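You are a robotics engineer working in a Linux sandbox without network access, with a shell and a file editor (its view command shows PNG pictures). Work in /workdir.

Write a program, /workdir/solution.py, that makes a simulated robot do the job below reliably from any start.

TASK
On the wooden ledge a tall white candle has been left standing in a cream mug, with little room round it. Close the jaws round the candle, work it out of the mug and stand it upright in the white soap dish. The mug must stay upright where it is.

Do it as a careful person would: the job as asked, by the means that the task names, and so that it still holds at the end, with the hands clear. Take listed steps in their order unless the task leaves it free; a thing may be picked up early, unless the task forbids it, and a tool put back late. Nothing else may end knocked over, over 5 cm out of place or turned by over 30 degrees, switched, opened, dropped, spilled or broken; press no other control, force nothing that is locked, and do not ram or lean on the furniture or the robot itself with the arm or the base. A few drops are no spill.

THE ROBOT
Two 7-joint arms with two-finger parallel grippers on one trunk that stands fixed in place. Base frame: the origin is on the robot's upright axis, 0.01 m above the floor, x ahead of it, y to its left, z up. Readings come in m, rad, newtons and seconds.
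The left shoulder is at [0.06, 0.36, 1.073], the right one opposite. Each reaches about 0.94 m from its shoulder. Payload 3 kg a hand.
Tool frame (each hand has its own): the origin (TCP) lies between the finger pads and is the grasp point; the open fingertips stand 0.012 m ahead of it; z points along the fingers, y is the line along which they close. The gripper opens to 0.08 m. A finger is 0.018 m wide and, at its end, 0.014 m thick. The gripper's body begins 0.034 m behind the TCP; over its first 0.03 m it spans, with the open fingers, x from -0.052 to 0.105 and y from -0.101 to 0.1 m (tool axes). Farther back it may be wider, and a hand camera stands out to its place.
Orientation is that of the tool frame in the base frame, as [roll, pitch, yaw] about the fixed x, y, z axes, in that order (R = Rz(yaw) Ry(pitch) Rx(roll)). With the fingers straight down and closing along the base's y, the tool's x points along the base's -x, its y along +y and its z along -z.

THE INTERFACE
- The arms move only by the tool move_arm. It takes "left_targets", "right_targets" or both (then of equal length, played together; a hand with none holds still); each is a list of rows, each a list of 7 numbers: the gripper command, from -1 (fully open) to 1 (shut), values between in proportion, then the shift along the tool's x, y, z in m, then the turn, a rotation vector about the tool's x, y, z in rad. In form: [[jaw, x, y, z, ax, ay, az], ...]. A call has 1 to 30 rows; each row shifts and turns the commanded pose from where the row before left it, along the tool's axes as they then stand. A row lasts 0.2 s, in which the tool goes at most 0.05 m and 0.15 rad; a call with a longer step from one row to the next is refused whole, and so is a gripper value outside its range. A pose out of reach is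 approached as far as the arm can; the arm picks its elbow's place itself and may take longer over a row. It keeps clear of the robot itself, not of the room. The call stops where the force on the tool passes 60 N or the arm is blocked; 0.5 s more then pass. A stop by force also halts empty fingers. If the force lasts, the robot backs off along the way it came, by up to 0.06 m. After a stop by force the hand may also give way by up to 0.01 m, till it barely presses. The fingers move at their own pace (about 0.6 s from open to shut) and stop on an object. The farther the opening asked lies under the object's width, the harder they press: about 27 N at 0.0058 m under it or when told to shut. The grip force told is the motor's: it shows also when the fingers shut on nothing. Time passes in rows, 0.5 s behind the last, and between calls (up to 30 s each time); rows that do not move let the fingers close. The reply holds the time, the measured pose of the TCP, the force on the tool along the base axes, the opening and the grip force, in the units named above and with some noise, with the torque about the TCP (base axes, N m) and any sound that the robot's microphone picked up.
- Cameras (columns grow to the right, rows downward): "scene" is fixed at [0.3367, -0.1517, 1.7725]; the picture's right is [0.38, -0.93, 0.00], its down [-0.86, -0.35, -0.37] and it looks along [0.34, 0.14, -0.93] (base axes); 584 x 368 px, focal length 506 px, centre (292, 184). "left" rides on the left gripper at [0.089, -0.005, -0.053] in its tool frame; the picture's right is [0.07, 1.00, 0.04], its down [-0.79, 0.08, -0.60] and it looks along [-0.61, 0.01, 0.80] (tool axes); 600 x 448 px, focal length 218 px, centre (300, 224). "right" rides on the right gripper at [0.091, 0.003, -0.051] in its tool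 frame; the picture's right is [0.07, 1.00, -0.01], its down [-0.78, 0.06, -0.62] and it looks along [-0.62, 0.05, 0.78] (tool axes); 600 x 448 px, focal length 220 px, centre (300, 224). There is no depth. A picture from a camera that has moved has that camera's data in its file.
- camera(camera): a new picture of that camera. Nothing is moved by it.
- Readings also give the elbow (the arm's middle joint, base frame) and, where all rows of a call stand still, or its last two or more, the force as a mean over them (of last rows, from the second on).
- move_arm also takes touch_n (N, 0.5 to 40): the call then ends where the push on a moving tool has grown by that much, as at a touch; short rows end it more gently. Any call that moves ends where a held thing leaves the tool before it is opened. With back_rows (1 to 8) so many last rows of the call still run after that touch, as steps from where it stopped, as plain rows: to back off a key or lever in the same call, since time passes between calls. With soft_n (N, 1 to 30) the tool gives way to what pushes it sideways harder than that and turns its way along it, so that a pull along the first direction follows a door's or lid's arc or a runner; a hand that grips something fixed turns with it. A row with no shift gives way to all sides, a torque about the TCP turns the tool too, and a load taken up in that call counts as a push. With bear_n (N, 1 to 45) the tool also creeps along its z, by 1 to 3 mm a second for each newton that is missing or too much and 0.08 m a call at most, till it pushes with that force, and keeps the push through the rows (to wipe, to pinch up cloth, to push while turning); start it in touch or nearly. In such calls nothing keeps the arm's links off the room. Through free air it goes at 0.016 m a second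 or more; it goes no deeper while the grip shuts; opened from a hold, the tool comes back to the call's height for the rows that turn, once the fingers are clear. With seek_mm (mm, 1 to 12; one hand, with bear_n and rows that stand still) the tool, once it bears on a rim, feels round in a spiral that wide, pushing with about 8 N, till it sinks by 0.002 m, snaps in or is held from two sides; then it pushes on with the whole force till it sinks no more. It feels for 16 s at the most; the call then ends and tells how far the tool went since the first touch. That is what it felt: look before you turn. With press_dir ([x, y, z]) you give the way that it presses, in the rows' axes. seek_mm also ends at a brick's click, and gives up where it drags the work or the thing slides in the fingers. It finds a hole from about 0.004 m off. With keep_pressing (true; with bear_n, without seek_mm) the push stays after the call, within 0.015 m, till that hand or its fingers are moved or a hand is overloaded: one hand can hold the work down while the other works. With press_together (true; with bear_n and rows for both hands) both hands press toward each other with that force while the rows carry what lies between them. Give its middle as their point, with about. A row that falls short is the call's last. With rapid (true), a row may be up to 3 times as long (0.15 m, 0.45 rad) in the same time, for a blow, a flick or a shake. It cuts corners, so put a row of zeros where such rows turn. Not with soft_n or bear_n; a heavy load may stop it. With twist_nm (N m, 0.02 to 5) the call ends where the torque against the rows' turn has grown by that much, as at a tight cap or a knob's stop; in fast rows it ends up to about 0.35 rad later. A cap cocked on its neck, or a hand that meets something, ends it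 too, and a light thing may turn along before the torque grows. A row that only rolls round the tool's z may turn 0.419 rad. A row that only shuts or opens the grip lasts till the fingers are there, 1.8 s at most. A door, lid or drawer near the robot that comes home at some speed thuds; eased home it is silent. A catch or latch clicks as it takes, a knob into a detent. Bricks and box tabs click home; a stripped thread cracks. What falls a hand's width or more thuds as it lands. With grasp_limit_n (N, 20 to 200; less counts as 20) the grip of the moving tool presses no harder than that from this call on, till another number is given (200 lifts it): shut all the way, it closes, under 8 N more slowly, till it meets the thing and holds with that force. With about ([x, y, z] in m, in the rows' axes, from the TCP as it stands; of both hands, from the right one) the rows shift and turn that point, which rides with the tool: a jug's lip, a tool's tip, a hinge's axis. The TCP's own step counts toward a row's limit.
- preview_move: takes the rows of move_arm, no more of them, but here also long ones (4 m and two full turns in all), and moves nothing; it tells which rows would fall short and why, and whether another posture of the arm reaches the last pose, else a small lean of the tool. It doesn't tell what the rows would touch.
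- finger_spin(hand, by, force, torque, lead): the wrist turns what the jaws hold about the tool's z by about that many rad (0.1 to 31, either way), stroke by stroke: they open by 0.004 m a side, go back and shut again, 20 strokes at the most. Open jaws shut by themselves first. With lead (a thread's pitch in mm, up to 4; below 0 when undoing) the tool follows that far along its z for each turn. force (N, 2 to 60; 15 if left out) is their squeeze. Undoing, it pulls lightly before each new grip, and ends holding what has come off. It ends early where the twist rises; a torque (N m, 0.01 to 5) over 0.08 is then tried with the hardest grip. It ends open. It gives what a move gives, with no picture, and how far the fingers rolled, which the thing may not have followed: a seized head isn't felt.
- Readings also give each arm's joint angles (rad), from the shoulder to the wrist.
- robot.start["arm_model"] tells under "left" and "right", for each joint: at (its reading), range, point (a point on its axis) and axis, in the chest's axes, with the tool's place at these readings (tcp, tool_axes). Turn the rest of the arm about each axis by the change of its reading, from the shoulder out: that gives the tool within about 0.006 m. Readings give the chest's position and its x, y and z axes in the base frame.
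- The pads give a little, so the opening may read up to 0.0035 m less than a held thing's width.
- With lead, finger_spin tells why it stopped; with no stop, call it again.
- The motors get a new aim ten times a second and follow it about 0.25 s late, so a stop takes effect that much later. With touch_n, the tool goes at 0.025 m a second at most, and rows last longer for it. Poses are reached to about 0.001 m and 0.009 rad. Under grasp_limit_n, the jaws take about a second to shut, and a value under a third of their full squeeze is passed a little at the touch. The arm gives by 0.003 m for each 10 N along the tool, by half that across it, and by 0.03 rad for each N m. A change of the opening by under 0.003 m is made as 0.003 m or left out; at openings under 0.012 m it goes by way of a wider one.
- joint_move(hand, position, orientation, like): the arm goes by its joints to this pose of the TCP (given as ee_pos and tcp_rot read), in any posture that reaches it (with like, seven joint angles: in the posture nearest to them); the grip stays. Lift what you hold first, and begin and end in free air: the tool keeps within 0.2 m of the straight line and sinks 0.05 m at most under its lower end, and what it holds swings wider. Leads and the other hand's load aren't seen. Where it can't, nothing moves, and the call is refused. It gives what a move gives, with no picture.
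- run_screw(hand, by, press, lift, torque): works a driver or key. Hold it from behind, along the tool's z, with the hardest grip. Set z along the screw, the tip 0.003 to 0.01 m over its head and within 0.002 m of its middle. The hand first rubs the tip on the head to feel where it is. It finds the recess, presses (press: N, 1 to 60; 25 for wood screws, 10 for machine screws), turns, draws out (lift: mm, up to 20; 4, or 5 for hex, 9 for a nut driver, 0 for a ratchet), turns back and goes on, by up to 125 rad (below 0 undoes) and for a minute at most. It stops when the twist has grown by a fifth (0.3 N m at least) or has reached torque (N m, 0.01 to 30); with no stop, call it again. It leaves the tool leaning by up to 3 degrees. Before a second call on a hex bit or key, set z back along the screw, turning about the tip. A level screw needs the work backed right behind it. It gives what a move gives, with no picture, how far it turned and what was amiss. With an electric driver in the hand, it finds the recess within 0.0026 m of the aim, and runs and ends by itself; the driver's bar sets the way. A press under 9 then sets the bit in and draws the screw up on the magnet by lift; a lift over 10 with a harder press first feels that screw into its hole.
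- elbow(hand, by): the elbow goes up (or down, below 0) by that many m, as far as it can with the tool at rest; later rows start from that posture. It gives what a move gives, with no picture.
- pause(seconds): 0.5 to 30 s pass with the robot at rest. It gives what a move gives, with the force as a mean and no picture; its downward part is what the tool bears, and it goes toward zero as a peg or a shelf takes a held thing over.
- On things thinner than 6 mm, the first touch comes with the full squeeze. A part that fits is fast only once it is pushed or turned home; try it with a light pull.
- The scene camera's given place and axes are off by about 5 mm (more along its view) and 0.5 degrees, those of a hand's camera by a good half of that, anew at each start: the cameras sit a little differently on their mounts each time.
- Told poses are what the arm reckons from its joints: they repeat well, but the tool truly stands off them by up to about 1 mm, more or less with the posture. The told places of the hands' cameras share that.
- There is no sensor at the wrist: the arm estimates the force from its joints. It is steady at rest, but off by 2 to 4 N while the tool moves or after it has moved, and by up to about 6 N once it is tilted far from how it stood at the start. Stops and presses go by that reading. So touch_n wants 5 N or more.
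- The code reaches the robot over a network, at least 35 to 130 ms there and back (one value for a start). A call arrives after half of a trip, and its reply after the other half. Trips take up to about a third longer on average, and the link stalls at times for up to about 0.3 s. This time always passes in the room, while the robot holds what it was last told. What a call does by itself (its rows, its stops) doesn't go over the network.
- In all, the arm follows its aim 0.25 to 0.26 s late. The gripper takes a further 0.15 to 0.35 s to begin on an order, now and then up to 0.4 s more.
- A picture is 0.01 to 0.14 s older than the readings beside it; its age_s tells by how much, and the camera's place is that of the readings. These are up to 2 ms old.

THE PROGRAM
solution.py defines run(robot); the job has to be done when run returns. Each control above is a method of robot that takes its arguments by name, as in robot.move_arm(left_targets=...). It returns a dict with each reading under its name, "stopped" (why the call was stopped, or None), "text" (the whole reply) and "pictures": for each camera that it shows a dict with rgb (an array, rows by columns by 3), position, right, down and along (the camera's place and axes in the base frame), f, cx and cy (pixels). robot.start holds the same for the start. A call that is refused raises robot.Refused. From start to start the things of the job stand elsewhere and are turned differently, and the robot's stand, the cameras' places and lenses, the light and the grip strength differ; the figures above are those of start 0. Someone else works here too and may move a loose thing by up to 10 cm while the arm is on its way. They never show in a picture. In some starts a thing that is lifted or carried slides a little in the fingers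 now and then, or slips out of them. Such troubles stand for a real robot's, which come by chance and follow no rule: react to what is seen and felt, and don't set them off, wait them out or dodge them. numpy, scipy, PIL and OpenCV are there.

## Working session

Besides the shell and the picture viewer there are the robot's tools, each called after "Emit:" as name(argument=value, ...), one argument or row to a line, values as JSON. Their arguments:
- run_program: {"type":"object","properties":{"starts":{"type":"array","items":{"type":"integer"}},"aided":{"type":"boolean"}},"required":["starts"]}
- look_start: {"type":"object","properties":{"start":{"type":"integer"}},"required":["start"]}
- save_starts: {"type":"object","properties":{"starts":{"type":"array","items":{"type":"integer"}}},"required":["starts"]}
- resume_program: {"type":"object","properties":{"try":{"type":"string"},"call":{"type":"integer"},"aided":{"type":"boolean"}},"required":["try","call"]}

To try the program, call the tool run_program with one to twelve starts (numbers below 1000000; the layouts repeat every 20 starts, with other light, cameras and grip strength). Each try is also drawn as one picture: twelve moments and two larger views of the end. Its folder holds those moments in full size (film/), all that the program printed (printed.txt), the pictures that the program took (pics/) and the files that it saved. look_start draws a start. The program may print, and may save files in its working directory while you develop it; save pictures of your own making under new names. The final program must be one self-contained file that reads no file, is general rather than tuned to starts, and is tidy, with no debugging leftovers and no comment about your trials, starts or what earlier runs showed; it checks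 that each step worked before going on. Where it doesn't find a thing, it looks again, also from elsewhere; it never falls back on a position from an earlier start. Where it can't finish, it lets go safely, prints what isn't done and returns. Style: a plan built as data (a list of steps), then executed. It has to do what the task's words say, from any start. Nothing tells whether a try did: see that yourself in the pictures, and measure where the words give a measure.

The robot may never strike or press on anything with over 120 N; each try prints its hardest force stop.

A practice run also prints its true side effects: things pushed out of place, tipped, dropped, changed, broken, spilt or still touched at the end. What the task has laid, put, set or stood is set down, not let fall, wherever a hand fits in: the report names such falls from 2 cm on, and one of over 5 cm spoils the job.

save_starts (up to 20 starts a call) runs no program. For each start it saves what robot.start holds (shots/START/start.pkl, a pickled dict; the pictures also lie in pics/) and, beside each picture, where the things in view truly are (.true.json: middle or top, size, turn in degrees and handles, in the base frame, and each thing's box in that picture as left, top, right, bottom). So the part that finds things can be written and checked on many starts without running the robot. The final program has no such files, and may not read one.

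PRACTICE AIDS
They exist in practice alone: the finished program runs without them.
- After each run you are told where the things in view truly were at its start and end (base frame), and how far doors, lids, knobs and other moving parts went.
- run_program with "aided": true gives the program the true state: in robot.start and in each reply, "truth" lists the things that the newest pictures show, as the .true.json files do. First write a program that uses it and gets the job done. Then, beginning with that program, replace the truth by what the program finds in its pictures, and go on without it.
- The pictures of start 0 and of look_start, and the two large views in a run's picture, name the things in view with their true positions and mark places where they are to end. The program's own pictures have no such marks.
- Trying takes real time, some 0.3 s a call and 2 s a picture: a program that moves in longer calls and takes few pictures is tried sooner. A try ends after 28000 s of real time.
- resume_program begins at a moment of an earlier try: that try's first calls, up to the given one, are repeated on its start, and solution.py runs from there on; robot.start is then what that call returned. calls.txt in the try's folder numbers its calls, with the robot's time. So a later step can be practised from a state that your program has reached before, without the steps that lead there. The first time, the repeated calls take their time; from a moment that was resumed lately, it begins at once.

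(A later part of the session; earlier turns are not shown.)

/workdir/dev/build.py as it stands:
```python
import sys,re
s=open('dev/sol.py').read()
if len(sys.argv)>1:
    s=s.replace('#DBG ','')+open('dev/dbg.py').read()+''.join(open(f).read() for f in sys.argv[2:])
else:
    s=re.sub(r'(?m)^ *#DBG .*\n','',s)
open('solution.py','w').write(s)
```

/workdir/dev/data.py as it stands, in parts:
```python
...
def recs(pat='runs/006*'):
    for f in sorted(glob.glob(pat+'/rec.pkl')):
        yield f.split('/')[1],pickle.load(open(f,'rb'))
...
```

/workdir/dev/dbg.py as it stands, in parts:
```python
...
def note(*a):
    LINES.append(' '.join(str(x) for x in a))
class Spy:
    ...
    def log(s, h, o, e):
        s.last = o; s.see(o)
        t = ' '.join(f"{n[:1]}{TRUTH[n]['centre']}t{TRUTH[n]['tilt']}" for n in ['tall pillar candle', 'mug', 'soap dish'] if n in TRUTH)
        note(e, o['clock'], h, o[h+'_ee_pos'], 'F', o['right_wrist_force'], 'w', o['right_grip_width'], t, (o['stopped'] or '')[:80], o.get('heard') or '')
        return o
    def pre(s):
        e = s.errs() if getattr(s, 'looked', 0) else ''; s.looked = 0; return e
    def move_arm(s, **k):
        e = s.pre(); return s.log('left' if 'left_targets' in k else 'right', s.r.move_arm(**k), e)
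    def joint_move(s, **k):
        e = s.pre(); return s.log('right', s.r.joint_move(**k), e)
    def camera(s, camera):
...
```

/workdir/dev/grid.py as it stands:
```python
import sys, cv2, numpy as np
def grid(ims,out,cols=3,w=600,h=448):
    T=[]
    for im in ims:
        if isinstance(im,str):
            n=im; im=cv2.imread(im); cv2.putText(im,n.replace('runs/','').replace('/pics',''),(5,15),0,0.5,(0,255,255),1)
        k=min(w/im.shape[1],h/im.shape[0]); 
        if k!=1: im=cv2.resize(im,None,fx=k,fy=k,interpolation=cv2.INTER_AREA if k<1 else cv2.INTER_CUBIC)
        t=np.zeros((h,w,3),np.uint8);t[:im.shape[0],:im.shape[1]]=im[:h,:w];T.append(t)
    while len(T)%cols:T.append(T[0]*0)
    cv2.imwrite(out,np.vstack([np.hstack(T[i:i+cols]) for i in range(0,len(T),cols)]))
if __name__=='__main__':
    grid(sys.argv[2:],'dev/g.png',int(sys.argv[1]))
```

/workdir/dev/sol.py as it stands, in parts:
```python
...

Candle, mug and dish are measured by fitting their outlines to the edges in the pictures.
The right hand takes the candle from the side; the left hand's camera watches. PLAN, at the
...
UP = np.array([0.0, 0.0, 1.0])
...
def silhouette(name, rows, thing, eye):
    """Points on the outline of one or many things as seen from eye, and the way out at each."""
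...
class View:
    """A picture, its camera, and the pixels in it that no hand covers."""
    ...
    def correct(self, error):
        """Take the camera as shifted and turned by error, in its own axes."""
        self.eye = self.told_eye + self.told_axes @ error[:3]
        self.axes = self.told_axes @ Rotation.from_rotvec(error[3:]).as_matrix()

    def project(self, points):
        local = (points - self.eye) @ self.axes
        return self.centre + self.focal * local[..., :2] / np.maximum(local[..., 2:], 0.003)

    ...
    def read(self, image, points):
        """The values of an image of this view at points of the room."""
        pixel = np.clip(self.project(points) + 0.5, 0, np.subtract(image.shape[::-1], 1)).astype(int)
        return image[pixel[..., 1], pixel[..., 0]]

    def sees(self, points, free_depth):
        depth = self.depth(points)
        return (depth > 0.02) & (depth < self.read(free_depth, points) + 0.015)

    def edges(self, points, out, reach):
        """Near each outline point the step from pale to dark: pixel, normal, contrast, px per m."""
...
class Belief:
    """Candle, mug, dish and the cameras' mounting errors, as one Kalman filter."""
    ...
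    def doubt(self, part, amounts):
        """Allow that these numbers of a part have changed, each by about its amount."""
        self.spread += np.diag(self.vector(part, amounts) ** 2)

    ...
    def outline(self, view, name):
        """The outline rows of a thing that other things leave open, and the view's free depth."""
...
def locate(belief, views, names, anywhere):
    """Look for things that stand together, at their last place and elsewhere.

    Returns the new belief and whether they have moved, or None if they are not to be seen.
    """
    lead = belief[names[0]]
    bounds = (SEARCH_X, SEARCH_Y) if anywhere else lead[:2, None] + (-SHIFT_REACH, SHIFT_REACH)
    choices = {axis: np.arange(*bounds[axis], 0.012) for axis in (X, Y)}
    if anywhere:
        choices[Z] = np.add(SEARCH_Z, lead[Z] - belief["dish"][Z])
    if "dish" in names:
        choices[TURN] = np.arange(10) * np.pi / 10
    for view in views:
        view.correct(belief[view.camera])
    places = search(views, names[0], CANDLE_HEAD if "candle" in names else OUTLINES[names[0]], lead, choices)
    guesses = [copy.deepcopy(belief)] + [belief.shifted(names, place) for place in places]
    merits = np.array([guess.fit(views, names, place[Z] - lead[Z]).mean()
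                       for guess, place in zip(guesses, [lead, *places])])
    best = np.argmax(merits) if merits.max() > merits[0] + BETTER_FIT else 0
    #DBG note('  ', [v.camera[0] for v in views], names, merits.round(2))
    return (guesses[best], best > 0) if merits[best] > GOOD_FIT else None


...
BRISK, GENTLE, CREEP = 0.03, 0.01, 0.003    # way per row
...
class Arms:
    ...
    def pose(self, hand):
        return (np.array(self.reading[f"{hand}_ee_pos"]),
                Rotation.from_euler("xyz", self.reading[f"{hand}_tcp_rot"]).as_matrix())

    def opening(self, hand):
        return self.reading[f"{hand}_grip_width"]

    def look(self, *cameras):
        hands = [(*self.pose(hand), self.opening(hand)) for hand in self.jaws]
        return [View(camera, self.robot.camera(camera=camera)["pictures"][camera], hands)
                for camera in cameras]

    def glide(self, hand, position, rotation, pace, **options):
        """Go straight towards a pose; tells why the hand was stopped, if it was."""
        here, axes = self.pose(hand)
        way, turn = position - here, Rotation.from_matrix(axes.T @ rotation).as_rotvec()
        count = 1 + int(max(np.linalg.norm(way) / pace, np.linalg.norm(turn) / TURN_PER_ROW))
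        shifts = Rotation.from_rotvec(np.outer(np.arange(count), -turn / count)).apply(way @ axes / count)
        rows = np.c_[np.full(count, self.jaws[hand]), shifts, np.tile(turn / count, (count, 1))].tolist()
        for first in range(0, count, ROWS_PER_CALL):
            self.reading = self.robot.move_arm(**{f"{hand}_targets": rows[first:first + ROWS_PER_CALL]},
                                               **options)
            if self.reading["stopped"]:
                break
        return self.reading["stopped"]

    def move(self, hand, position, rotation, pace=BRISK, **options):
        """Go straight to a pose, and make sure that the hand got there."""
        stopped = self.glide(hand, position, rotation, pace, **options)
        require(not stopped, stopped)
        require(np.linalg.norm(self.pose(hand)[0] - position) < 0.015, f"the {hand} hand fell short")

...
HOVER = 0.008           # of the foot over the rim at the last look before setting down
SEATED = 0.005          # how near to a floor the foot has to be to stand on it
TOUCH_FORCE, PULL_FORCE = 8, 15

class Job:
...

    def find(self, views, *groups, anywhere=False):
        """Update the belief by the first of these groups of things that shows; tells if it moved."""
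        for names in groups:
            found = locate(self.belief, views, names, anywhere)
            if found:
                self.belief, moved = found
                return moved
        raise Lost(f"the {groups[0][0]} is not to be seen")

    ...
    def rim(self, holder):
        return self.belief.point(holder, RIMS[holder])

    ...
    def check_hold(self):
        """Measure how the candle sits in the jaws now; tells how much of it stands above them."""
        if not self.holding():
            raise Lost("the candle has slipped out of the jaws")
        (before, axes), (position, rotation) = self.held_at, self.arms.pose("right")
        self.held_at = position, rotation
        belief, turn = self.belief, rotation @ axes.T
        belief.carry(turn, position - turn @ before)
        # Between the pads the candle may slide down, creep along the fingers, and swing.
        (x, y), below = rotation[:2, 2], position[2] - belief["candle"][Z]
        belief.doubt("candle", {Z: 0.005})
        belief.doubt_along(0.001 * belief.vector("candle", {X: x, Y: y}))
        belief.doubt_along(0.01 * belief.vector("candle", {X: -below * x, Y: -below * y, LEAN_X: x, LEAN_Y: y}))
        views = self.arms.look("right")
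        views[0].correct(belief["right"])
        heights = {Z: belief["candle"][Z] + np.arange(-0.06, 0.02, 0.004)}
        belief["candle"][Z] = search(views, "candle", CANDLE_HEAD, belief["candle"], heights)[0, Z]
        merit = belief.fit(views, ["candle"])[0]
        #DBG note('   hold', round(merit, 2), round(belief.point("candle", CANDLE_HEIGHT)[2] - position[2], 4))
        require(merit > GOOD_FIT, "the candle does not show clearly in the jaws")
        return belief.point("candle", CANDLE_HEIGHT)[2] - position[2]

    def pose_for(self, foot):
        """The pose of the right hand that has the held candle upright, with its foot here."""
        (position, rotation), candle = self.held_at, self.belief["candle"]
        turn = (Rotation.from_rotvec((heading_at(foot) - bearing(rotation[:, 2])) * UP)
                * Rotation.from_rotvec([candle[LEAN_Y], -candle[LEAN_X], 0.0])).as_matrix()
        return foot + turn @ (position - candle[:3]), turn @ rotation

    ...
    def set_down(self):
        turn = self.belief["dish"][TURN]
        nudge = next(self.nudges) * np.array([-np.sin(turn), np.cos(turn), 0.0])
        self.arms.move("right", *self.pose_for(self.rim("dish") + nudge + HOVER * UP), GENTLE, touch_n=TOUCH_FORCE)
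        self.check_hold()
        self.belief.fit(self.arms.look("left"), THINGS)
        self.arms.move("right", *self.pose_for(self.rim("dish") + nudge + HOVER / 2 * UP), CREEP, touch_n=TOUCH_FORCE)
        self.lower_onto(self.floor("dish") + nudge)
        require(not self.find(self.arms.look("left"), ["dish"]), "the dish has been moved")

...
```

```bash
cd /workdir && grep -n -A22 '== set down' runs/007_start11/log.txt | cut -c1-250 | head -24; python3 dev/grid.py 3 $(ls runs/007_start11/pics/*.png | sed -n '4,12p')
```

```text
68:== set down
69-ec[1.  0.  0.7] ed[0.1 0.9 0.3] 71.8 right [0.7076, -0.211, 1.1084] F [-1.2, -1.6, -2.3] w 0.0603 t[0.711, -0.209, 1.054]t0 m[0.719, 0.178, 0.973]t0 s[0.712, -0.21, 0.935]t0  
70-   hold 0.98 0.045
71-ec[0.3 0.1 0.2] ed[-0.1  0.9  0.4] 73.0 right [0.7078, -0.2115, 1.1047] F [-0.5, -2.1, -3.3] w 0.0603 t[0.712, -0.209, 1.05]t0 m[0.719, 0.178, 0.973]t0 s[0.712, -0.21, 0.935]t0  
72- 75.8 right [0.7091, -0.2109, 1.0817] F [-0.4, -2.9, 1.5] w 0.0603 t[0.713, -0.209, 1.027]t0 m[0.719, 0.178, 0.973]t0 s[0.713, -0.209, 0.935]t0 stopped in row 11 (right hand): the force on the tool changed by as much as was  
73-   hold 0.86 0.0449
74-   seat 0.4
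75-   ['l'] ['dish'] [0.7  0.94 0.35 0.47]
76-== carry
77-   hold 0.88 0.0449
78-ec[0.4 0.5 0.5] ed[0.  0.3 0.4] 77.3 right [0.7093, -0.2109, 1.13] F [-0.5, -1.7, -4.7] w 0.0603 t[0.713, -0.209, 1.076]t0 m[0.719, 0.178, 0.973]t0 s[0.712, -0.209, 0.935]t0  
79-   hold 0.85 0.0448
80-ec[0.4 0.3 0.7] ed[1.  0.3 0.4] 78.2 left [0.41, 0.1412, 1.1677] F [-0.6, -1.8, -4.8] w 0.0603 t[0.713, -0.209, 1.075]t0 m[0.719, 0.178, 0.973]t0 s[0.712, -0.209, 0.935]t0  
81-   ['l'] ['dish'] [0.9  0.31 0.   0.22]
82:== set down
83-ec[0.4 0.3 0.7] ed[1.1 0.5 0.4] 79.9 right [0.7089, -0.2101, 1.1085] F [-1.1, -2.0, -1.4] w 0.0603 t[0.712, -0.208, 1.054]t0 m[0.719, 0.178, 0.973]t0 s[0.712, -0.209, 0.935]t0  
84-   hold 0.98 0.0444
85-ec[ 0.7  0.3 -0.2] ed[1.3 0.8 0.4] 81.1 right [0.7093, -0.2115, 1.1041] F [-1.1, -2.4, -0.8] w 0.0603 t[0.713, -0.21, 1.049]t0 m[0.719, 0.178, 0.973]t0 s[0.712, -0.209, 0.935]t0  
86- 83.9 right [0.7094, -0.21, 1.0815] F [-1.3, -2.1, 1.0] w 0.0603 t[0.713, -0.208, 1.027]t0 m[0.719, 0.178, 0.973]t0 s[0.713, -0.208, 0.935]t0 stopped in row 11 (right hand): the force on the tool changed by as much as was  
87-   hold 0.96 0.0448
88-   seat 0.1
89-   ['l'] ['dish'] [0.86 0.94 0.51 0.3 ]
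90-== release
91-ec[0.8 0.5 0.2] ed[ 0.3 -0.1  0.4] 85.8 right [0.7094, -0.21, 1.0815] F [-1.3, -2.3, 1.6] w 0.0801 t[0.713, -0.208, 1.027]t0 m[0.719, 0.178, 0.973]t0 s[0.713, -0.208, 0.935]t0  
```

View /workdir/dev/g.png

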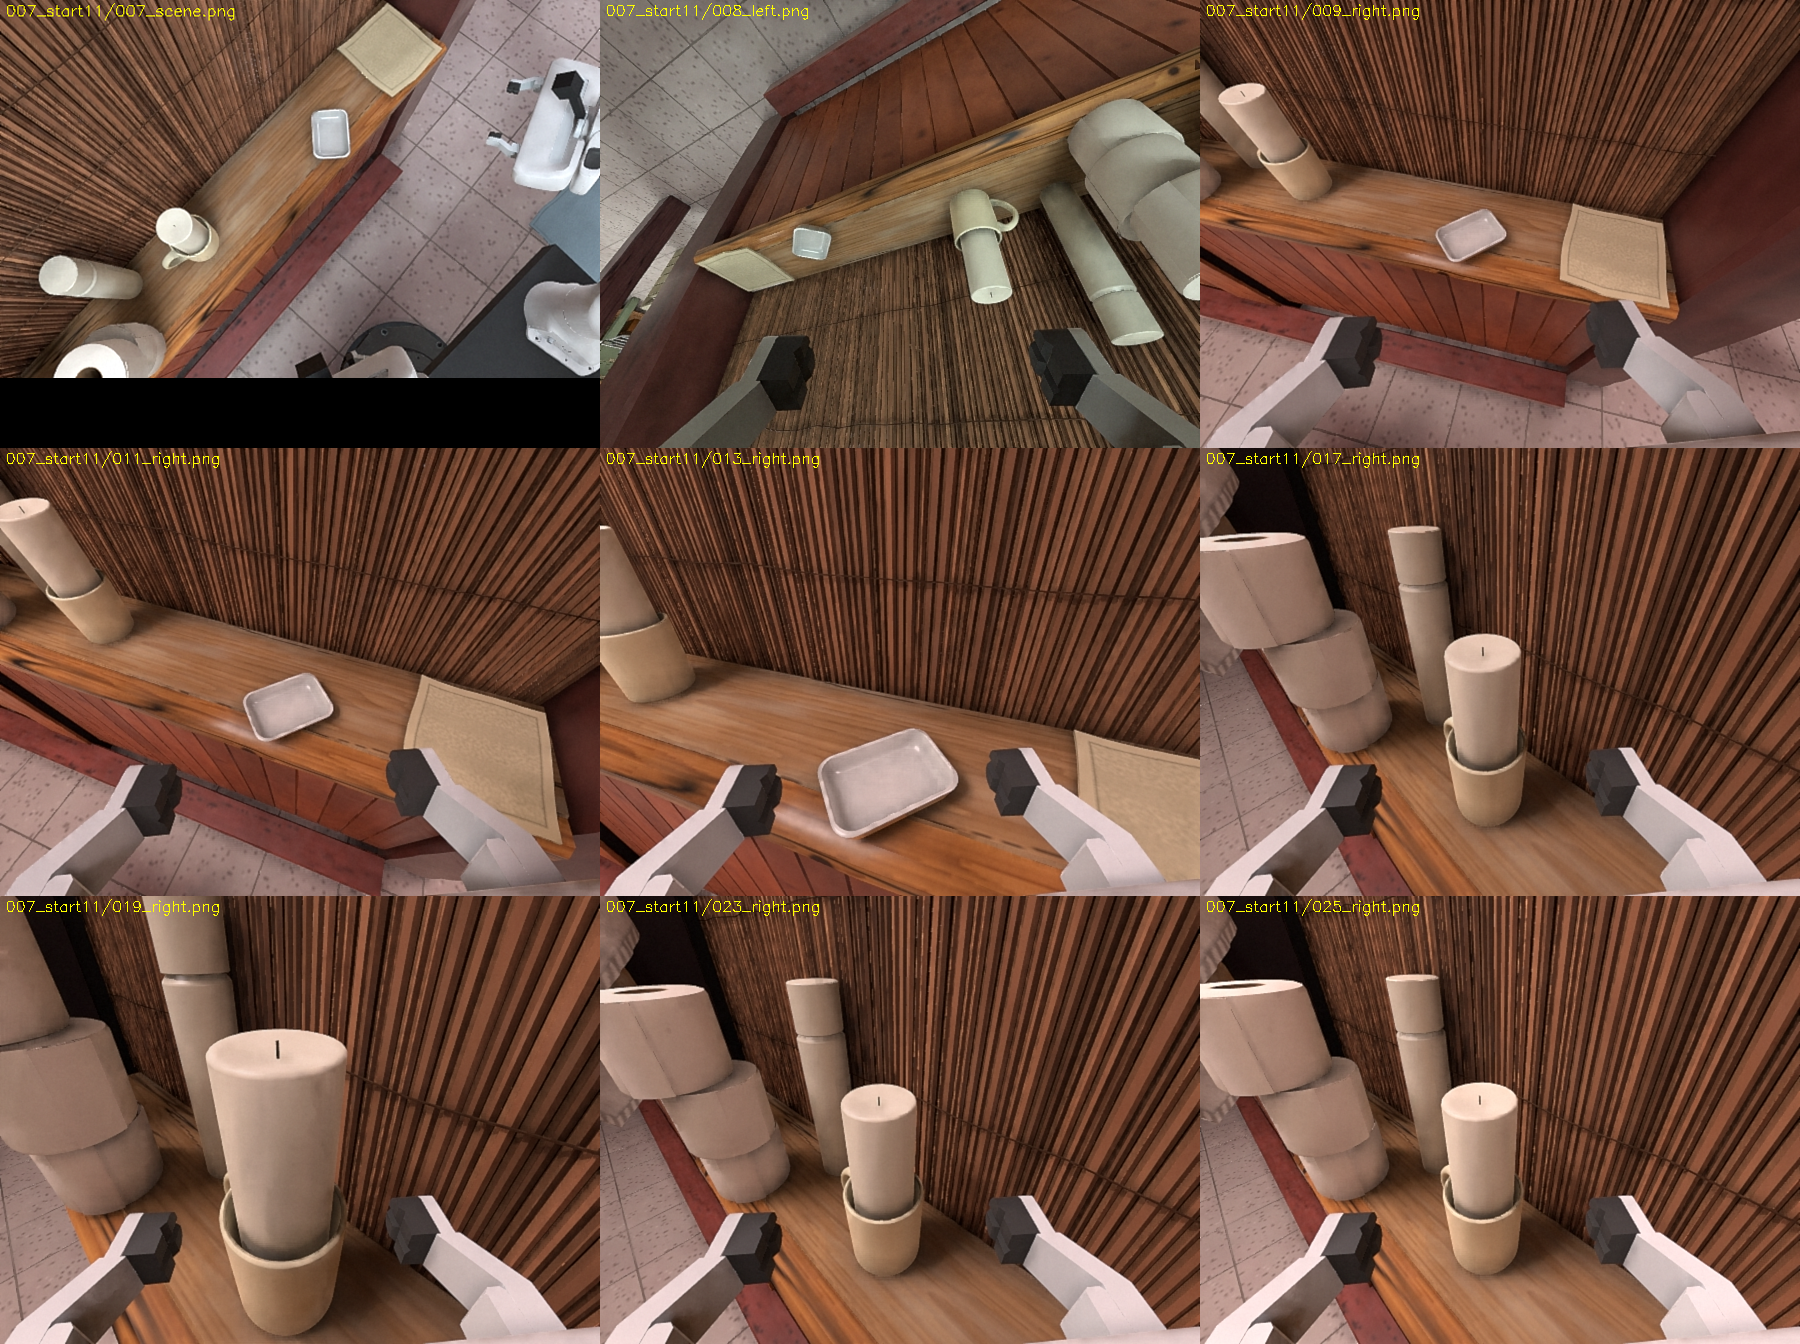

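```bash
cd /workdir && cat > dev/u.py <<'E'
import pickle,glob,copy,numpy as np,cv2
from sol import *
import sol
from grid import grid
np.set_printoptions(precision=1,suppress=True,linewidth=200)
def recs(pat):
    for f in sorted(glob.glob('runs/'+pat+'/rec.pkl')):
        yield f.split('/')[1],pickle.load(open(f,'rb'))
def hands(l): return [(np.array(l[h+'_ee_pos']),Rotation.from_euler('xyz',l[h+'_tcp_rot']).as_matrix(),l[h+'_grip_width']) for h in('left','right')]
def view(r): return View(r['cam'],r['reply']['pictures'][r['cam']],hands(r['last']))
def bel(r):
    b=Belief();b.state=r['state'].copy();b.spread=r['spread'].copy();return b
def draw(r,b,names,k=3,crop=True):
    v=view(r);v.correct(b[v.camera])
    im=r['reply']['pictures'][r['cam']]['rgb'][:,:,::-1].copy()
    im=cv2.resize(im,None,fx=k,fy=k,interpolation=cv2.INTER_CUBIC);A=[]
    for n in names:
        rows,fd=b.outline(v,n);P,o=silhouette(n,rows,b[n],v.eye);A.append(v.project(P));s=v.sees(P,fd);P,o=P[s],o[s]
        e=v.edges(P,o,0.002)
        for u,w in zip(v.project(P),e[0]):
            cv2.circle(im,tuple(((u+.5)*k).astype(int).tolist()),1,(0,0,255),-1);cv2.circle(im,tuple(((w+.5)*k).astype(int).tolist()),1,(0,255,0),-1)
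    if crop:
        A=np.vstack(A);lo=np.maximum((A.min(0)-15)*k,0).astype(int);hi=((A.max(0)+15)*k).astype(int);im=im[lo[1]:hi[1],lo[0]:hi[0]]
    return im
E
cat > dev/t3.py <<'E'
from u import *
for n,rec in recs('007_start11'):
    ims=[]
    for i,r in enumerate(rec[:22]):
        if r['cam']!='right':continue
        p=r['reply']['pictures']['right'];P,R,_=hands(r['last'])[1];v=view(r)
        print(i,r['tag'],p.get('age_s'),(np.array(p['position'])-P)@R*1000,Rotation.from_matrix(R.T@v.told_axes).as_rotvec()*1000,bel(r)['right']*1000,bel(r)['candle'][6:]*1000,bel(r)['mug'][6:]*1000,np.sqrt(np.diag(r['spread']))[30:36]*1000)
    grid([draw(rec[5],bel(rec[6]),['candle','mug'],4),draw(rec[6],bel(rec[6]),['candle','mug'],3),draw(rec[6],bel(rec[7]),['candle','mug'],3)],'dev/g.png',3,500,950)
E
python3 dev/t3.py
```

```text
2 survey 0.105 [ 85.8   0.4 -52.9] [-512.1 -400.1 1547.5] [0. 0. 0. 0. 0. 0.] [1000. 1000.] [1000. 1000.] [2. 2. 2. 4. 4. 4.]
3 inspect 0.096 [ 85.9  -0.  -53.2] [-512.5 -399.2 1548.7] [-0.5 -0.1 -0.2  1.   0.8 -3.9] [1036.3 1039.9] [1068.7 1051.3] [1.9 1.7 1.6 3.1 3.  2.6]
4 inspect 0.087 [ 85.6   0.3 -52.6] [-511.3 -399.3 1548.3] [-0.5  0.4 -0.5  1.6  0.  -4.3] [1037.2 1041.7] [1069.5 1053. ] [1.9 1.6 1.6 2.5 2.3 2.5]
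5 reach 0.113 [ 85.8   0.4 -52.7] [-513.9 -398.8 1548.7] [ 0.2 -0.6 -1.7  1.4  2.3 -4.8] [1041.9 1047.7] [1074.6 1058.8] [1.8 1.5 1.1 2.1 1.4 2.2]
6 reach 0.086 [ 85.6   0.1 -52.2] [-513.9 -401.  1547.9] [ 0.6  0.  -1.6  1.9  1.9 -4.3] [1041.8 1048.8] [1075.4 1060.4] [1.5 1.1 0.9 1.9 1.2 1.3]
7 reach 0.099 [ 86.    0.2 -52.8] [-514.3 -398.1 1548.3] [ 0.8 -0.2 -1.6  2.   2.  -4.4] [1043.5 1049.8] [1075.6 1062.4] [1.5 1.  0.8 1.7 1.2 1.3]
8 reach 0.098 [ 86.1   0.1 -53. ] [-514.2 -398.2 1548.4] [ 1.  -0.2 -1.6  1.9  1.9 -4.2] [1044.7 1050.3] [1075.8 1063.5] [1.4 1.  0.8 1.7 1.2 1.2]
9 reach 0.104 [ 85.5   0.5 -52.6] [-514.2 -398.9 1549.3] [ 1.1 -0.1 -1.5  2.   1.9 -4.1] [1045.2 1050.6] [1076.3 1064.2] [1.4 1.  0.8 1.7 1.2 1.2]
10 reach 0.104 [ 86.1   0.2 -52.7] [-515.  -395.9 1548.9] [ 1.1 -0.1 -1.4  2.1  1.9 -4.2] [1045.4 1051. ] [1075.9 1064.8] [1.4 1.  0.8 1.6 1.2 1.2]
13 survey 0.115 [ 85.8   0.8 -53.2] [-514.  -397.6 1550.2] [ 1.3 -0.1 -1.4  2.   1.9 -4. ] [1046.4 1051.3] [1076.3 1065.7] [1.4 1.  0.8 1.6 1.2 1.2]
14 inspect 0.11 [ 86.2   0.1 -53.3] [-513.4 -399.7 1547.6] [-0.3 -0.1 -0.5  0.2 -0.  -3.3] [1035.5 1037.4] [1062.2 1043.8] [1.9 1.7 1.7 3.4 2.9 2.8]
15 inspect 0.092 [ 86.    0.7 -53.2] [-513.6 -399.9 1549.8] [-0.1 -0.4 -0.7 -0.6  0.6 -4.4] [1034.6 1036.5] [1061.4 1043.6] [1.7 1.6 1.6 3.2 2.6 2.3]
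16 reach 0.114 [ 86.1   0.5 -53.3] [-513.8 -397.2 1547.8] [ 0.3 -1.3 -1.  -0.3  3.6 -4.5] [1039.  1041.3] [1066.6 1048. ] [1.6 1.4 1.  2.7 1.6 2. ]
17 reach 0.098 [ 86.1   0.3 -53.2] [-511.9 -399.2 1548.7] [ 1.4 -0.1 -0.9  1.6  3.7 -4.9] [1043.7 1049.2] [1074.7 1059.4] [1.5 1.3 0.9 2.4 1.5 1.6]
18 reach 0.089 [ 86.1   0.6 -53.3] [-515.5 -399.6 1547.4] [ 1.8 -0.7 -0.7  1.4  2.5 -4.9] [1044.4 1048.7] [1075.  1060.3] [1.4 1.2 0.8 1.7 1.2 1.5]
19 lift 0.106 [ 85.9   0.1 -52.9] [-515.5 -398.6 1547.4] [ 1.6 -1.2 -1.   0.   2.2 -4.6] [1042.9 1048.5] [1075.  1060.8] [1.1 1.1 0.7 1.4 1.  1.4]
21 lift 0.115 [ 85.9   0.1 -52.7] [-514.6 -399.2 1546.8] [-0.  -1.  -1.  -0.2  2.2 -5.5] [1041.9 1047.1] [1075.1 1058.9] [0.3 1.1 0.7 1.3 1.  1.2]/workdir/dev/t3.py:7: RuntimeWarning: invalid value encountered in sqrt
  print(i,r['tag'],p.get('age_s'),(np.array(p['position'])-P)@R*1000,Rotation.from_matrix(R.T@v.told_axes).as_rotvec()*1000,bel(r)['right']*1000,bel(r)['candle'][6:]*1000,bel(r)['mug'][6:]*1000,np.sqrt(np.diag(r['spread']))[30:36]*1000)
```

View /workdir/dev/g.png

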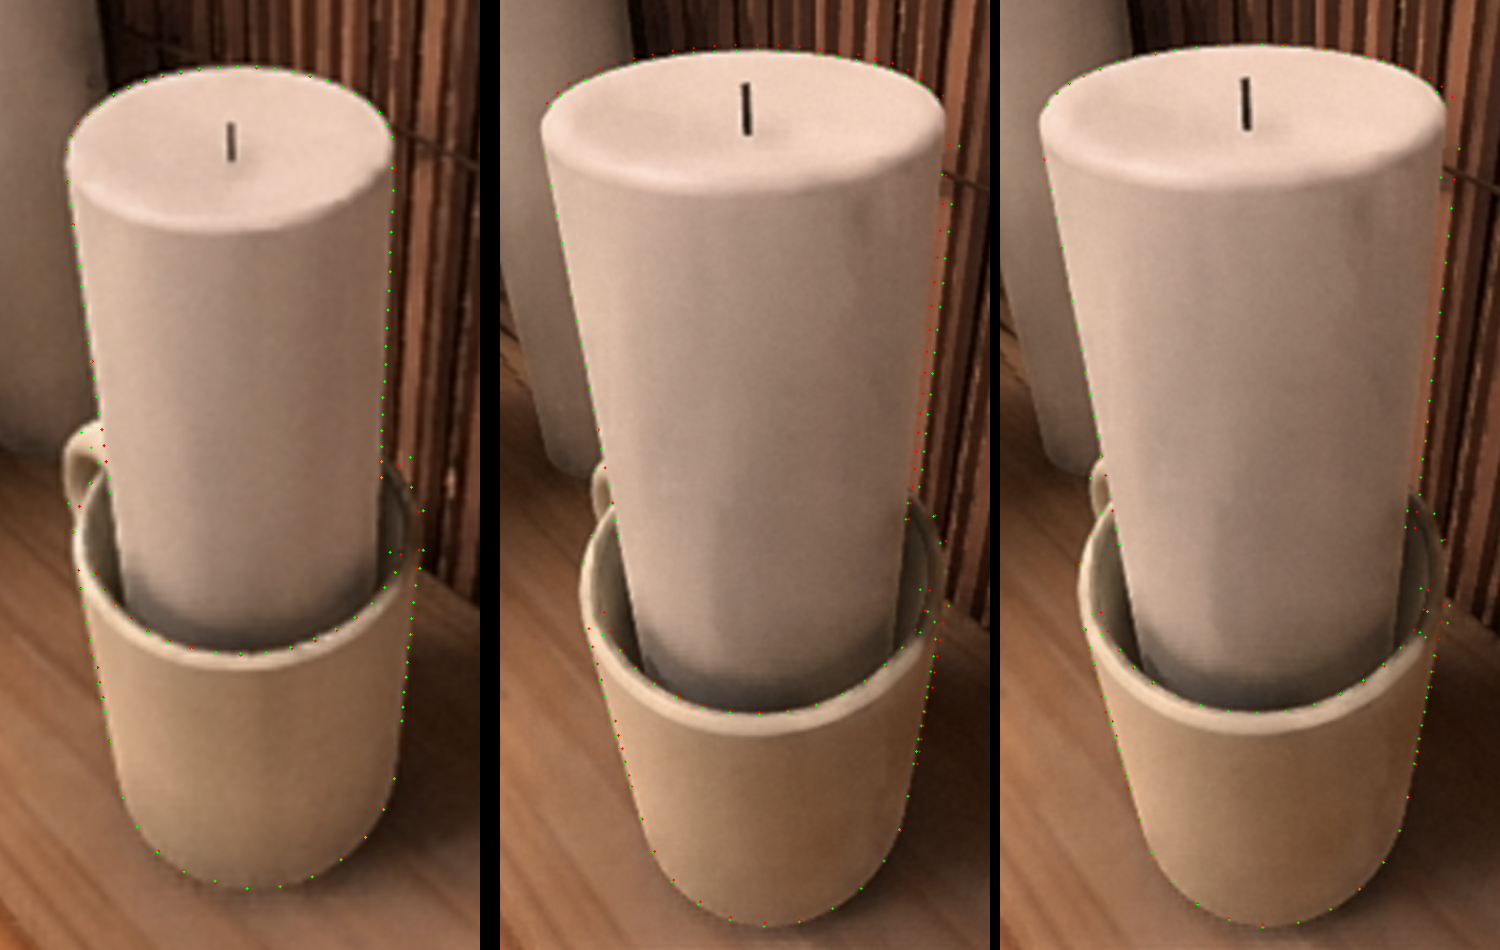

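```bash
cd /workdir && python3 - <<'E'
s=open('dev/sol.py').read()
def rep(a,b,n=1):
    global s
    assert s.count(a)>=1,a
    s=s.replace(a,b)
rep('''    """Look for things that stand together, at their last place and elsewhere.

    Returns the new belief and whether they have moved, or None if they are not to be seen.
    """
''','''    """The belief once things that stand together are found, at their last place or elsewhere; or None."""
''')
rep("return (guesses[best], best > 0) if merits","return guesses[best] if merits")
rep('''            if found:
                self.belief, moved = found
                return moved
''','''            if found:
                shift, self.belief = found[names[0]] - self.belief[names[0]], found
                return np.hypot(shift[X], shift[Y]) > MOVED
''')
rep("self.arms.look(","self.look(")
rep('''    def find(self, views''','''    def look(self, *cameras):
        """New pictures; an arm stands a little differently off its told pose for each."""
        for camera in cameras:
            self.belief.doubt(camera, dict(enumerate([0.0004] * 3 + [0.001] * 3)))
        return self.arms.look(*cameras)

    def find(self, views''')
rep('TOUCH_FORCE, PULL_FORCE','MOVED = 0.006           # a thing found this far from its last place has been moved\nTOUCH_FORCE, PULL_FORCE')
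rep('''        self.arms.move("right", *self.pose_for(self.rim("dish") + nudge + HOVER / 2 * UP), CREEP, touch_n=TOUCH_FORCE)
''','')
rep('''                break
        return self.reading["stopped"]''','''                break
        #DBG note('@', hand, (1000 * way).round(0), (1000 * (self.pose(hand)[0] - position)).round(1), (1000 * Rotation.from_matrix(self.pose(hand)[1] @ rotation.T).as_rotvec()).round(1))
        return self.reading["stopped"]''')
open('dev/sol.py','w').write(s)
d=open('dev/dbg.py').read()
d=d.replace('''        e = s.pre(); return s.log('left' if 'left_targets' in k else 'right', s.r.move_arm(**k), e)
''','''        e = s.pre(); o = s.log('left' if 'left_targets' in k else 'right', s.r.move_arm(**k), e)
        if 'right_targets' in k and getattr(s, 'cmd', None):
            p, R = s.cmd
            for r in k['right_targets']:
                p = p+R@r[1:4]; R = R@Rotation.from_rotvec(r[4:]).as_matrix()
            s.cmd = None if o['stopped'] else (p, R)
            note('#', (1000*(o['right_ee_pos']-p)).round(1), (1000*(Rotation.from_euler('xyz', o['right_tcp_rot'])*Rotation.from_matrix(R.T)).as_rotvec()).round(1))
        return o
''').replace('''        e = s.pre(); return s.log('right', s.r.joint''','''        s.cmd = (np.array(k['position']), Rotation.from_euler('xyz', k['orientation']).as_matrix())
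        e = s.pre(); return s.log('right', s.r.joint''')
open('dev/dbg.py','w').write(d)
E
python3 dev/build.py dbg && python3 -c "import solution"
```

```text
(no output)
```

Emit:
run_program(
  starts=[11,1,5,4,12,16],
  aided=true,
)

```text
start 11: the program ran to its end; ended at 49 s after 43 calls; force stops 0; side effects: none; picture: runs/008_start11/film.png
truly, at the start (base frame, m): tall pillar candle middle [0.72, 0.159, 1.03], turned 3.0 degrees; soap dish middle [0.712, -0.21, 0.935], turned -40.0 degrees; mug middle [0.719, 0.178, 0.973], turned 93.0 degrees; toilet roll middle [0.602, 0.378, 1.153], turned -116.0 degrees; toilet roll middle [0.627, 0.375, 1.061], turned -66.0 degrees; air freshener can middle [0.753, 0.325, 1.063], turned 67.0 degrees; toilet roll middle [0.633, 0.387, 0.969], turned -106.0 degrees; beige face flannel middle [0.776, -0.466, 0.926], its own corners [[0.872, -0.552, 0.926], [0.863, -0.376, 0.926], [0.686, -0.383, 0.926], [0.695, -0.56, 0.926]], 100% lying open
truly, at the end (base frame, m): tall pillar candle middle [0.713, -0.209, 1.027], turned -18.0 degrees; soap dish middle [0.712, -0.208, 0.935], turned -39.0 degrees; mug middle [0.719, 0.178, 0.973], turned 93.0 degrees; toilet roll middle [0.602, 0.378, 1.153], turned -116.0 degrees; toilet roll middle [0.627, 0.375, 1.061], turned -66.0 degrees; beige face flannel middle [0.776, -0.466, 0.926], its own corners [[0.872, -0.552, 0.926], [0.863, -0.376, 0.926], [0.686, -0.383, 0.926], [0.695, -0.56, 0.926]], 100% lying open; toilet roll middle [0.633, 0.387, 0.969], turned -106.0 degrees; air freshener can middle [0.753, 0.325, 1.063], turned 67.0 degrees
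The candle stands upright in the soap dish.

start 1: the program ran to its end; ended at 48 s after 43 calls; force stops 0; side effects: none; picture: runs/008_start1/film.png
truly, at the start (base frame, m): tall pillar candle middle [0.708, 0.073, 1.039], turned -3.0 degrees; soap dish middle [0.705, -0.298, 0.946], turned 26.0 degrees; mug middle [0.709, 0.091, 0.983], turned 87.0 degrees; toilet roll middle [0.658, 0.223, 1.174], turned -57.0 degrees; toilet roll middle [0.674, 0.244, 1.079], turned -7.0 degrees; air freshener can middle [0.778, 0.242, 1.07], turned 62.0 degrees; toilet roll middle [0.666, 0.255, 0.983], turned -47.0 degrees; beige face flannel middle [0.732, -0.505, 0.938], its own corners [[0.82, -0.599, 0.938], [0.826, -0.422, 0.938], [0.649, -0.414, 0.938], [0.642, -0.591, 0.938]], 100% lying open
truly, at the end (base frame, m): tall pillar candle middle [0.706, -0.297, 1.036], turned -31.0 degrees; soap dish middle [0.706, -0.297, 0.946], turned 26.0 degrees; mug middle [0.709, 0.091, 0.983], turned 87.0 degrees; toilet roll middle [0.658, 0.223, 1.174], turned -57.0 degrees; beige face flannel middle [0.732, -0.505, 0.938], its own corners [[0.82, -0.599, 0.938], [0.826, -0.422, 0.938], [0.649, -0.414, 0.938], [0.642, -0.591, 0.938]], 100% lying open; toilet roll middle [0.674, 0.244, 1.079], turned -7.0 degrees; toilet roll middle [0.666, 0.255, 0.983], turned -47.0 degrees; air freshener can middle [0.778, 0.242, 1.07], turned 62.0 degrees
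The candle stands upright in the soap dish.

start 5: the program ran to its end; ended at 62 s after 57 calls; force stops 0; side effects: none; picture: runs/008_start5/film.png
truly, at the start (base frame, m): tall pillar candle middle [0.709, 0.094, 1.031], turned -8.0 degrees; soap dish middle [0.712, -0.065, 0.946], turned -75.0 degrees; mug middle [0.711, 0.111, 0.98], turned 82.0 degrees; toilet roll middle [0.614, 0.323, 1.17], turned -118.0 degrees; toilet roll middle [0.639, 0.319, 1.076], turned -68.0 degrees; air freshener can middle [0.758, 0.228, 1.078], turned 25.0 degrees; toilet roll middle [0.646, 0.331, 0.982], turned -108.0 degrees
truly, at the end (base frame, m): tall pillar candle middle [0.712, -0.064, 1.028], turned -15.0 degrees; soap dish middle [0.712, -0.065, 0.946], turned -75.0 degrees; mug middle [0.711, 0.111, 0.98], turned 82.0 degrees; toilet roll middle [0.614, 0.323, 1.17], turned -118.0 degrees; toilet roll middle [0.639, 0.319, 1.076], turned -68.0 degrees; toilet roll middle [0.646, 0.331, 0.982], turned -108.0 degrees; air freshener can middle [0.758, 0.228, 1.078], turned 25.0 degrees; beige face flannel middle [0.721, -0.51, 0.938], its own corners [[0.81, -0.603, 0.938], [0.814, -0.426, 0.938], [0.637, -0.42, 0.938], [0.633, -0.597, 0.938]], 100% lying open
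Could not work the candle out of the mug: the candle has slid too far in the jaws.
The candle stands upright in the soap dish.

start 4: the program ran to its end; ended at 50 s after 43 calls; force stops 0; side effects: none; picture: runs/008_start4/film.png
truly, at the start (base frame, m): tall pillar candle middle [0.764, -0.027, 1.032], turned -11.0 degrees; soap dish middle [0.796, -0.326, 0.938], turned -156.0 degrees; mug middle [0.767, -0.009, 0.976], turned 79.0 degrees; toilet roll middle [0.694, 0.182, 1.159], turned -99.0 degrees; toilet roll middle [0.719, 0.187, 1.066], turned -49.0 degrees; toilet roll middle [0.721, 0.2, 0.973], turned -89.0 degrees; air freshener can middle [0.811, 0.115, 1.066], turned 92.0 degrees
truly, at the end (base frame, m): tall pillar candle middle [0.796, -0.325, 1.028], turned -28.0 degrees; soap dish middle [0.796, -0.326, 0.938], turned -156.0 degrees; mug middle [0.767, -0.009, 0.976], turned 79.0 degrees; beige face flannel middle [0.77, -0.537, 0.93], its own corners [[0.857, -0.632, 0.93], [0.865, -0.455, 0.93], [0.687, -0.446, 0.93], [0.68, -0.623, 0.93]], 100% lying open; toilet roll middle [0.694, 0.182, 1.159], turned -99.0 degrees; toilet roll middle [0.719, 0.187, 1.066], turned -49.0 degrees; toilet roll middle [0.721, 0.2, 0.973], turned -89.0 degrees; air freshener can middle [0.811, 0.115, 1.066], turned 92.0 degrees
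The candle stands upright in the soap dish.

start 12: the program ran to its end; ended at 45 s after 43 calls; force stops 0; side effects: none; picture: runs/008_start12/film.png
truly, at the start (base frame, m): tall pillar candle middle [0.674, -0.03, 1.028], turned 8.0 degrees; soap dish middle [0.693, -0.191, 0.935], turned 22.0 degrees; mug middle [0.671, -0.012, 0.972], turned 98.0 degrees; toilet roll middle [0.608, 0.125, 1.166], turned -99.0 degrees; toilet roll middle [0.634, 0.129, 1.069], turned -49.0 degrees; air freshener can middle [0.737, 0.143, 1.059], turned 95.0 degrees; toilet roll middle [0.636, 0.143, 0.972], turned -89.0 degrees; white hand towel middle [0.546, 0.551, 1.311], its own corners [[0.477, 0.544, 1.15], [0.497, 0.536, 0.98], [0.563, 0.644, 1.299], [0.55, 0.547, 1.689]], 10% lying open; beige face flannel middle [0.679, -0.54, 0.927], its own corners [[0.766, -0.634, 0.927], [0.775, -0.457, 0.927], [0.597, -0.448, 0.927], [0.589, -0.625, 0.927]], 100% lying open
truly, at the end (base frame, m): tall pillar candle middle [0.693, -0.191, 1.025], turned -5.0 degrees; soap dish middle [0.693, -0.191, 0.935], turned 22.0 degrees; mug middle [0.671, -0.012, 0.972], turned 98.0 degrees; toilet roll middle [0.608, 0.125, 1.166], turned -99.0 degrees; toilet roll middle [0.634, 0.129, 1.069], turned -49.0 degrees; toilet roll middle [0.636, 0.143, 0.972], turned -89.0 degrees; air freshener can middle [0.737, 0.143, 1.059], turned 95.0 degrees; beige face flannel middle [0.679, -0.54, 0.927], its own corners [[0.766, -0.634, 0.927], [0.775, -0.457, 0.927], [0.597, -0.448, 0.927], [0.589, -0.625, 0.927]], 100% lying open; white hand towel middle [0.546, 0.551, 1.311], its own corners [[0.477, 0.544, 1.15], [0.497, 0.536, 0.98], [0.563, 0.644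, 1.299], [0.55, 0.547, 1.689]], 10% lying open
The candle stands upright in the soap dish.

start 16: the program ran to its end; ended at 43 s after 43 calls; force stops 0; side effects: none; picture: runs/008_start16/film.png
truly, at the start (base frame, m): tall pillar candle middle [0.752, -0.104, 1.022], turned -8.0 degrees; soap dish middle [0.731, -0.208, 0.935], turned -15.0 degrees; mug middle [0.754, -0.088, 0.97], turned 82.0 degrees; toilet roll middle [0.704, 0.051, 1.164], turned -81.0 degrees; toilet roll middle [0.727, 0.063, 1.068], turned -31.0 degrees; toilet roll middle [0.725, 0.077, 0.973], turned -71.0 degrees; beige face flannel middle [0.719, -0.618, 0.928], its own corners [[0.798, -0.719, 0.928], [0.82, -0.544, 0.928], [0.644, -0.52, 0.928], [0.622, -0.696, 0.928]], 100% lying open; air freshener can middle [0.825, 0.011, 1.066], turned 27.0 degrees; white hand towel middle [0.672, 0.479, 1.312], its own corners [[0.603, 0.478, 1.151], [0.622, 0.469, 0.981], [0.696, 0.571, 1.3], [0.676, 0.475, 1.69]], 10% lying open
truly, at the end (base frame, m): tall pillar candle middle [0.731, -0.208, 1.019], turned -16.0 degrees; soap dish middle [0.732, -0.208, 0.935], turned -15.0 degrees; mug middle [0.754, -0.088, 0.97], turned 82.0 degrees; toilet roll middle [0.704, 0.051, 1.164], turned -81.0 degrees; toilet roll middle [0.727, 0.063, 1.068], turned -31.0 degrees; toilet roll middle [0.725, 0.077, 0.973], turned -71.0 degrees; air freshener can middle [0.825, 0.011, 1.066], turned 27.0 degrees; beige face flannel middle [0.719, -0.618, 0.928], its own corners [[0.798, -0.719, 0.928], [0.82, -0.544, 0.928], [0.644, -0.52, 0.928], [0.622, -0.696, 0.928]], 100% lying open
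The candle stands upright in the soap dish.
```

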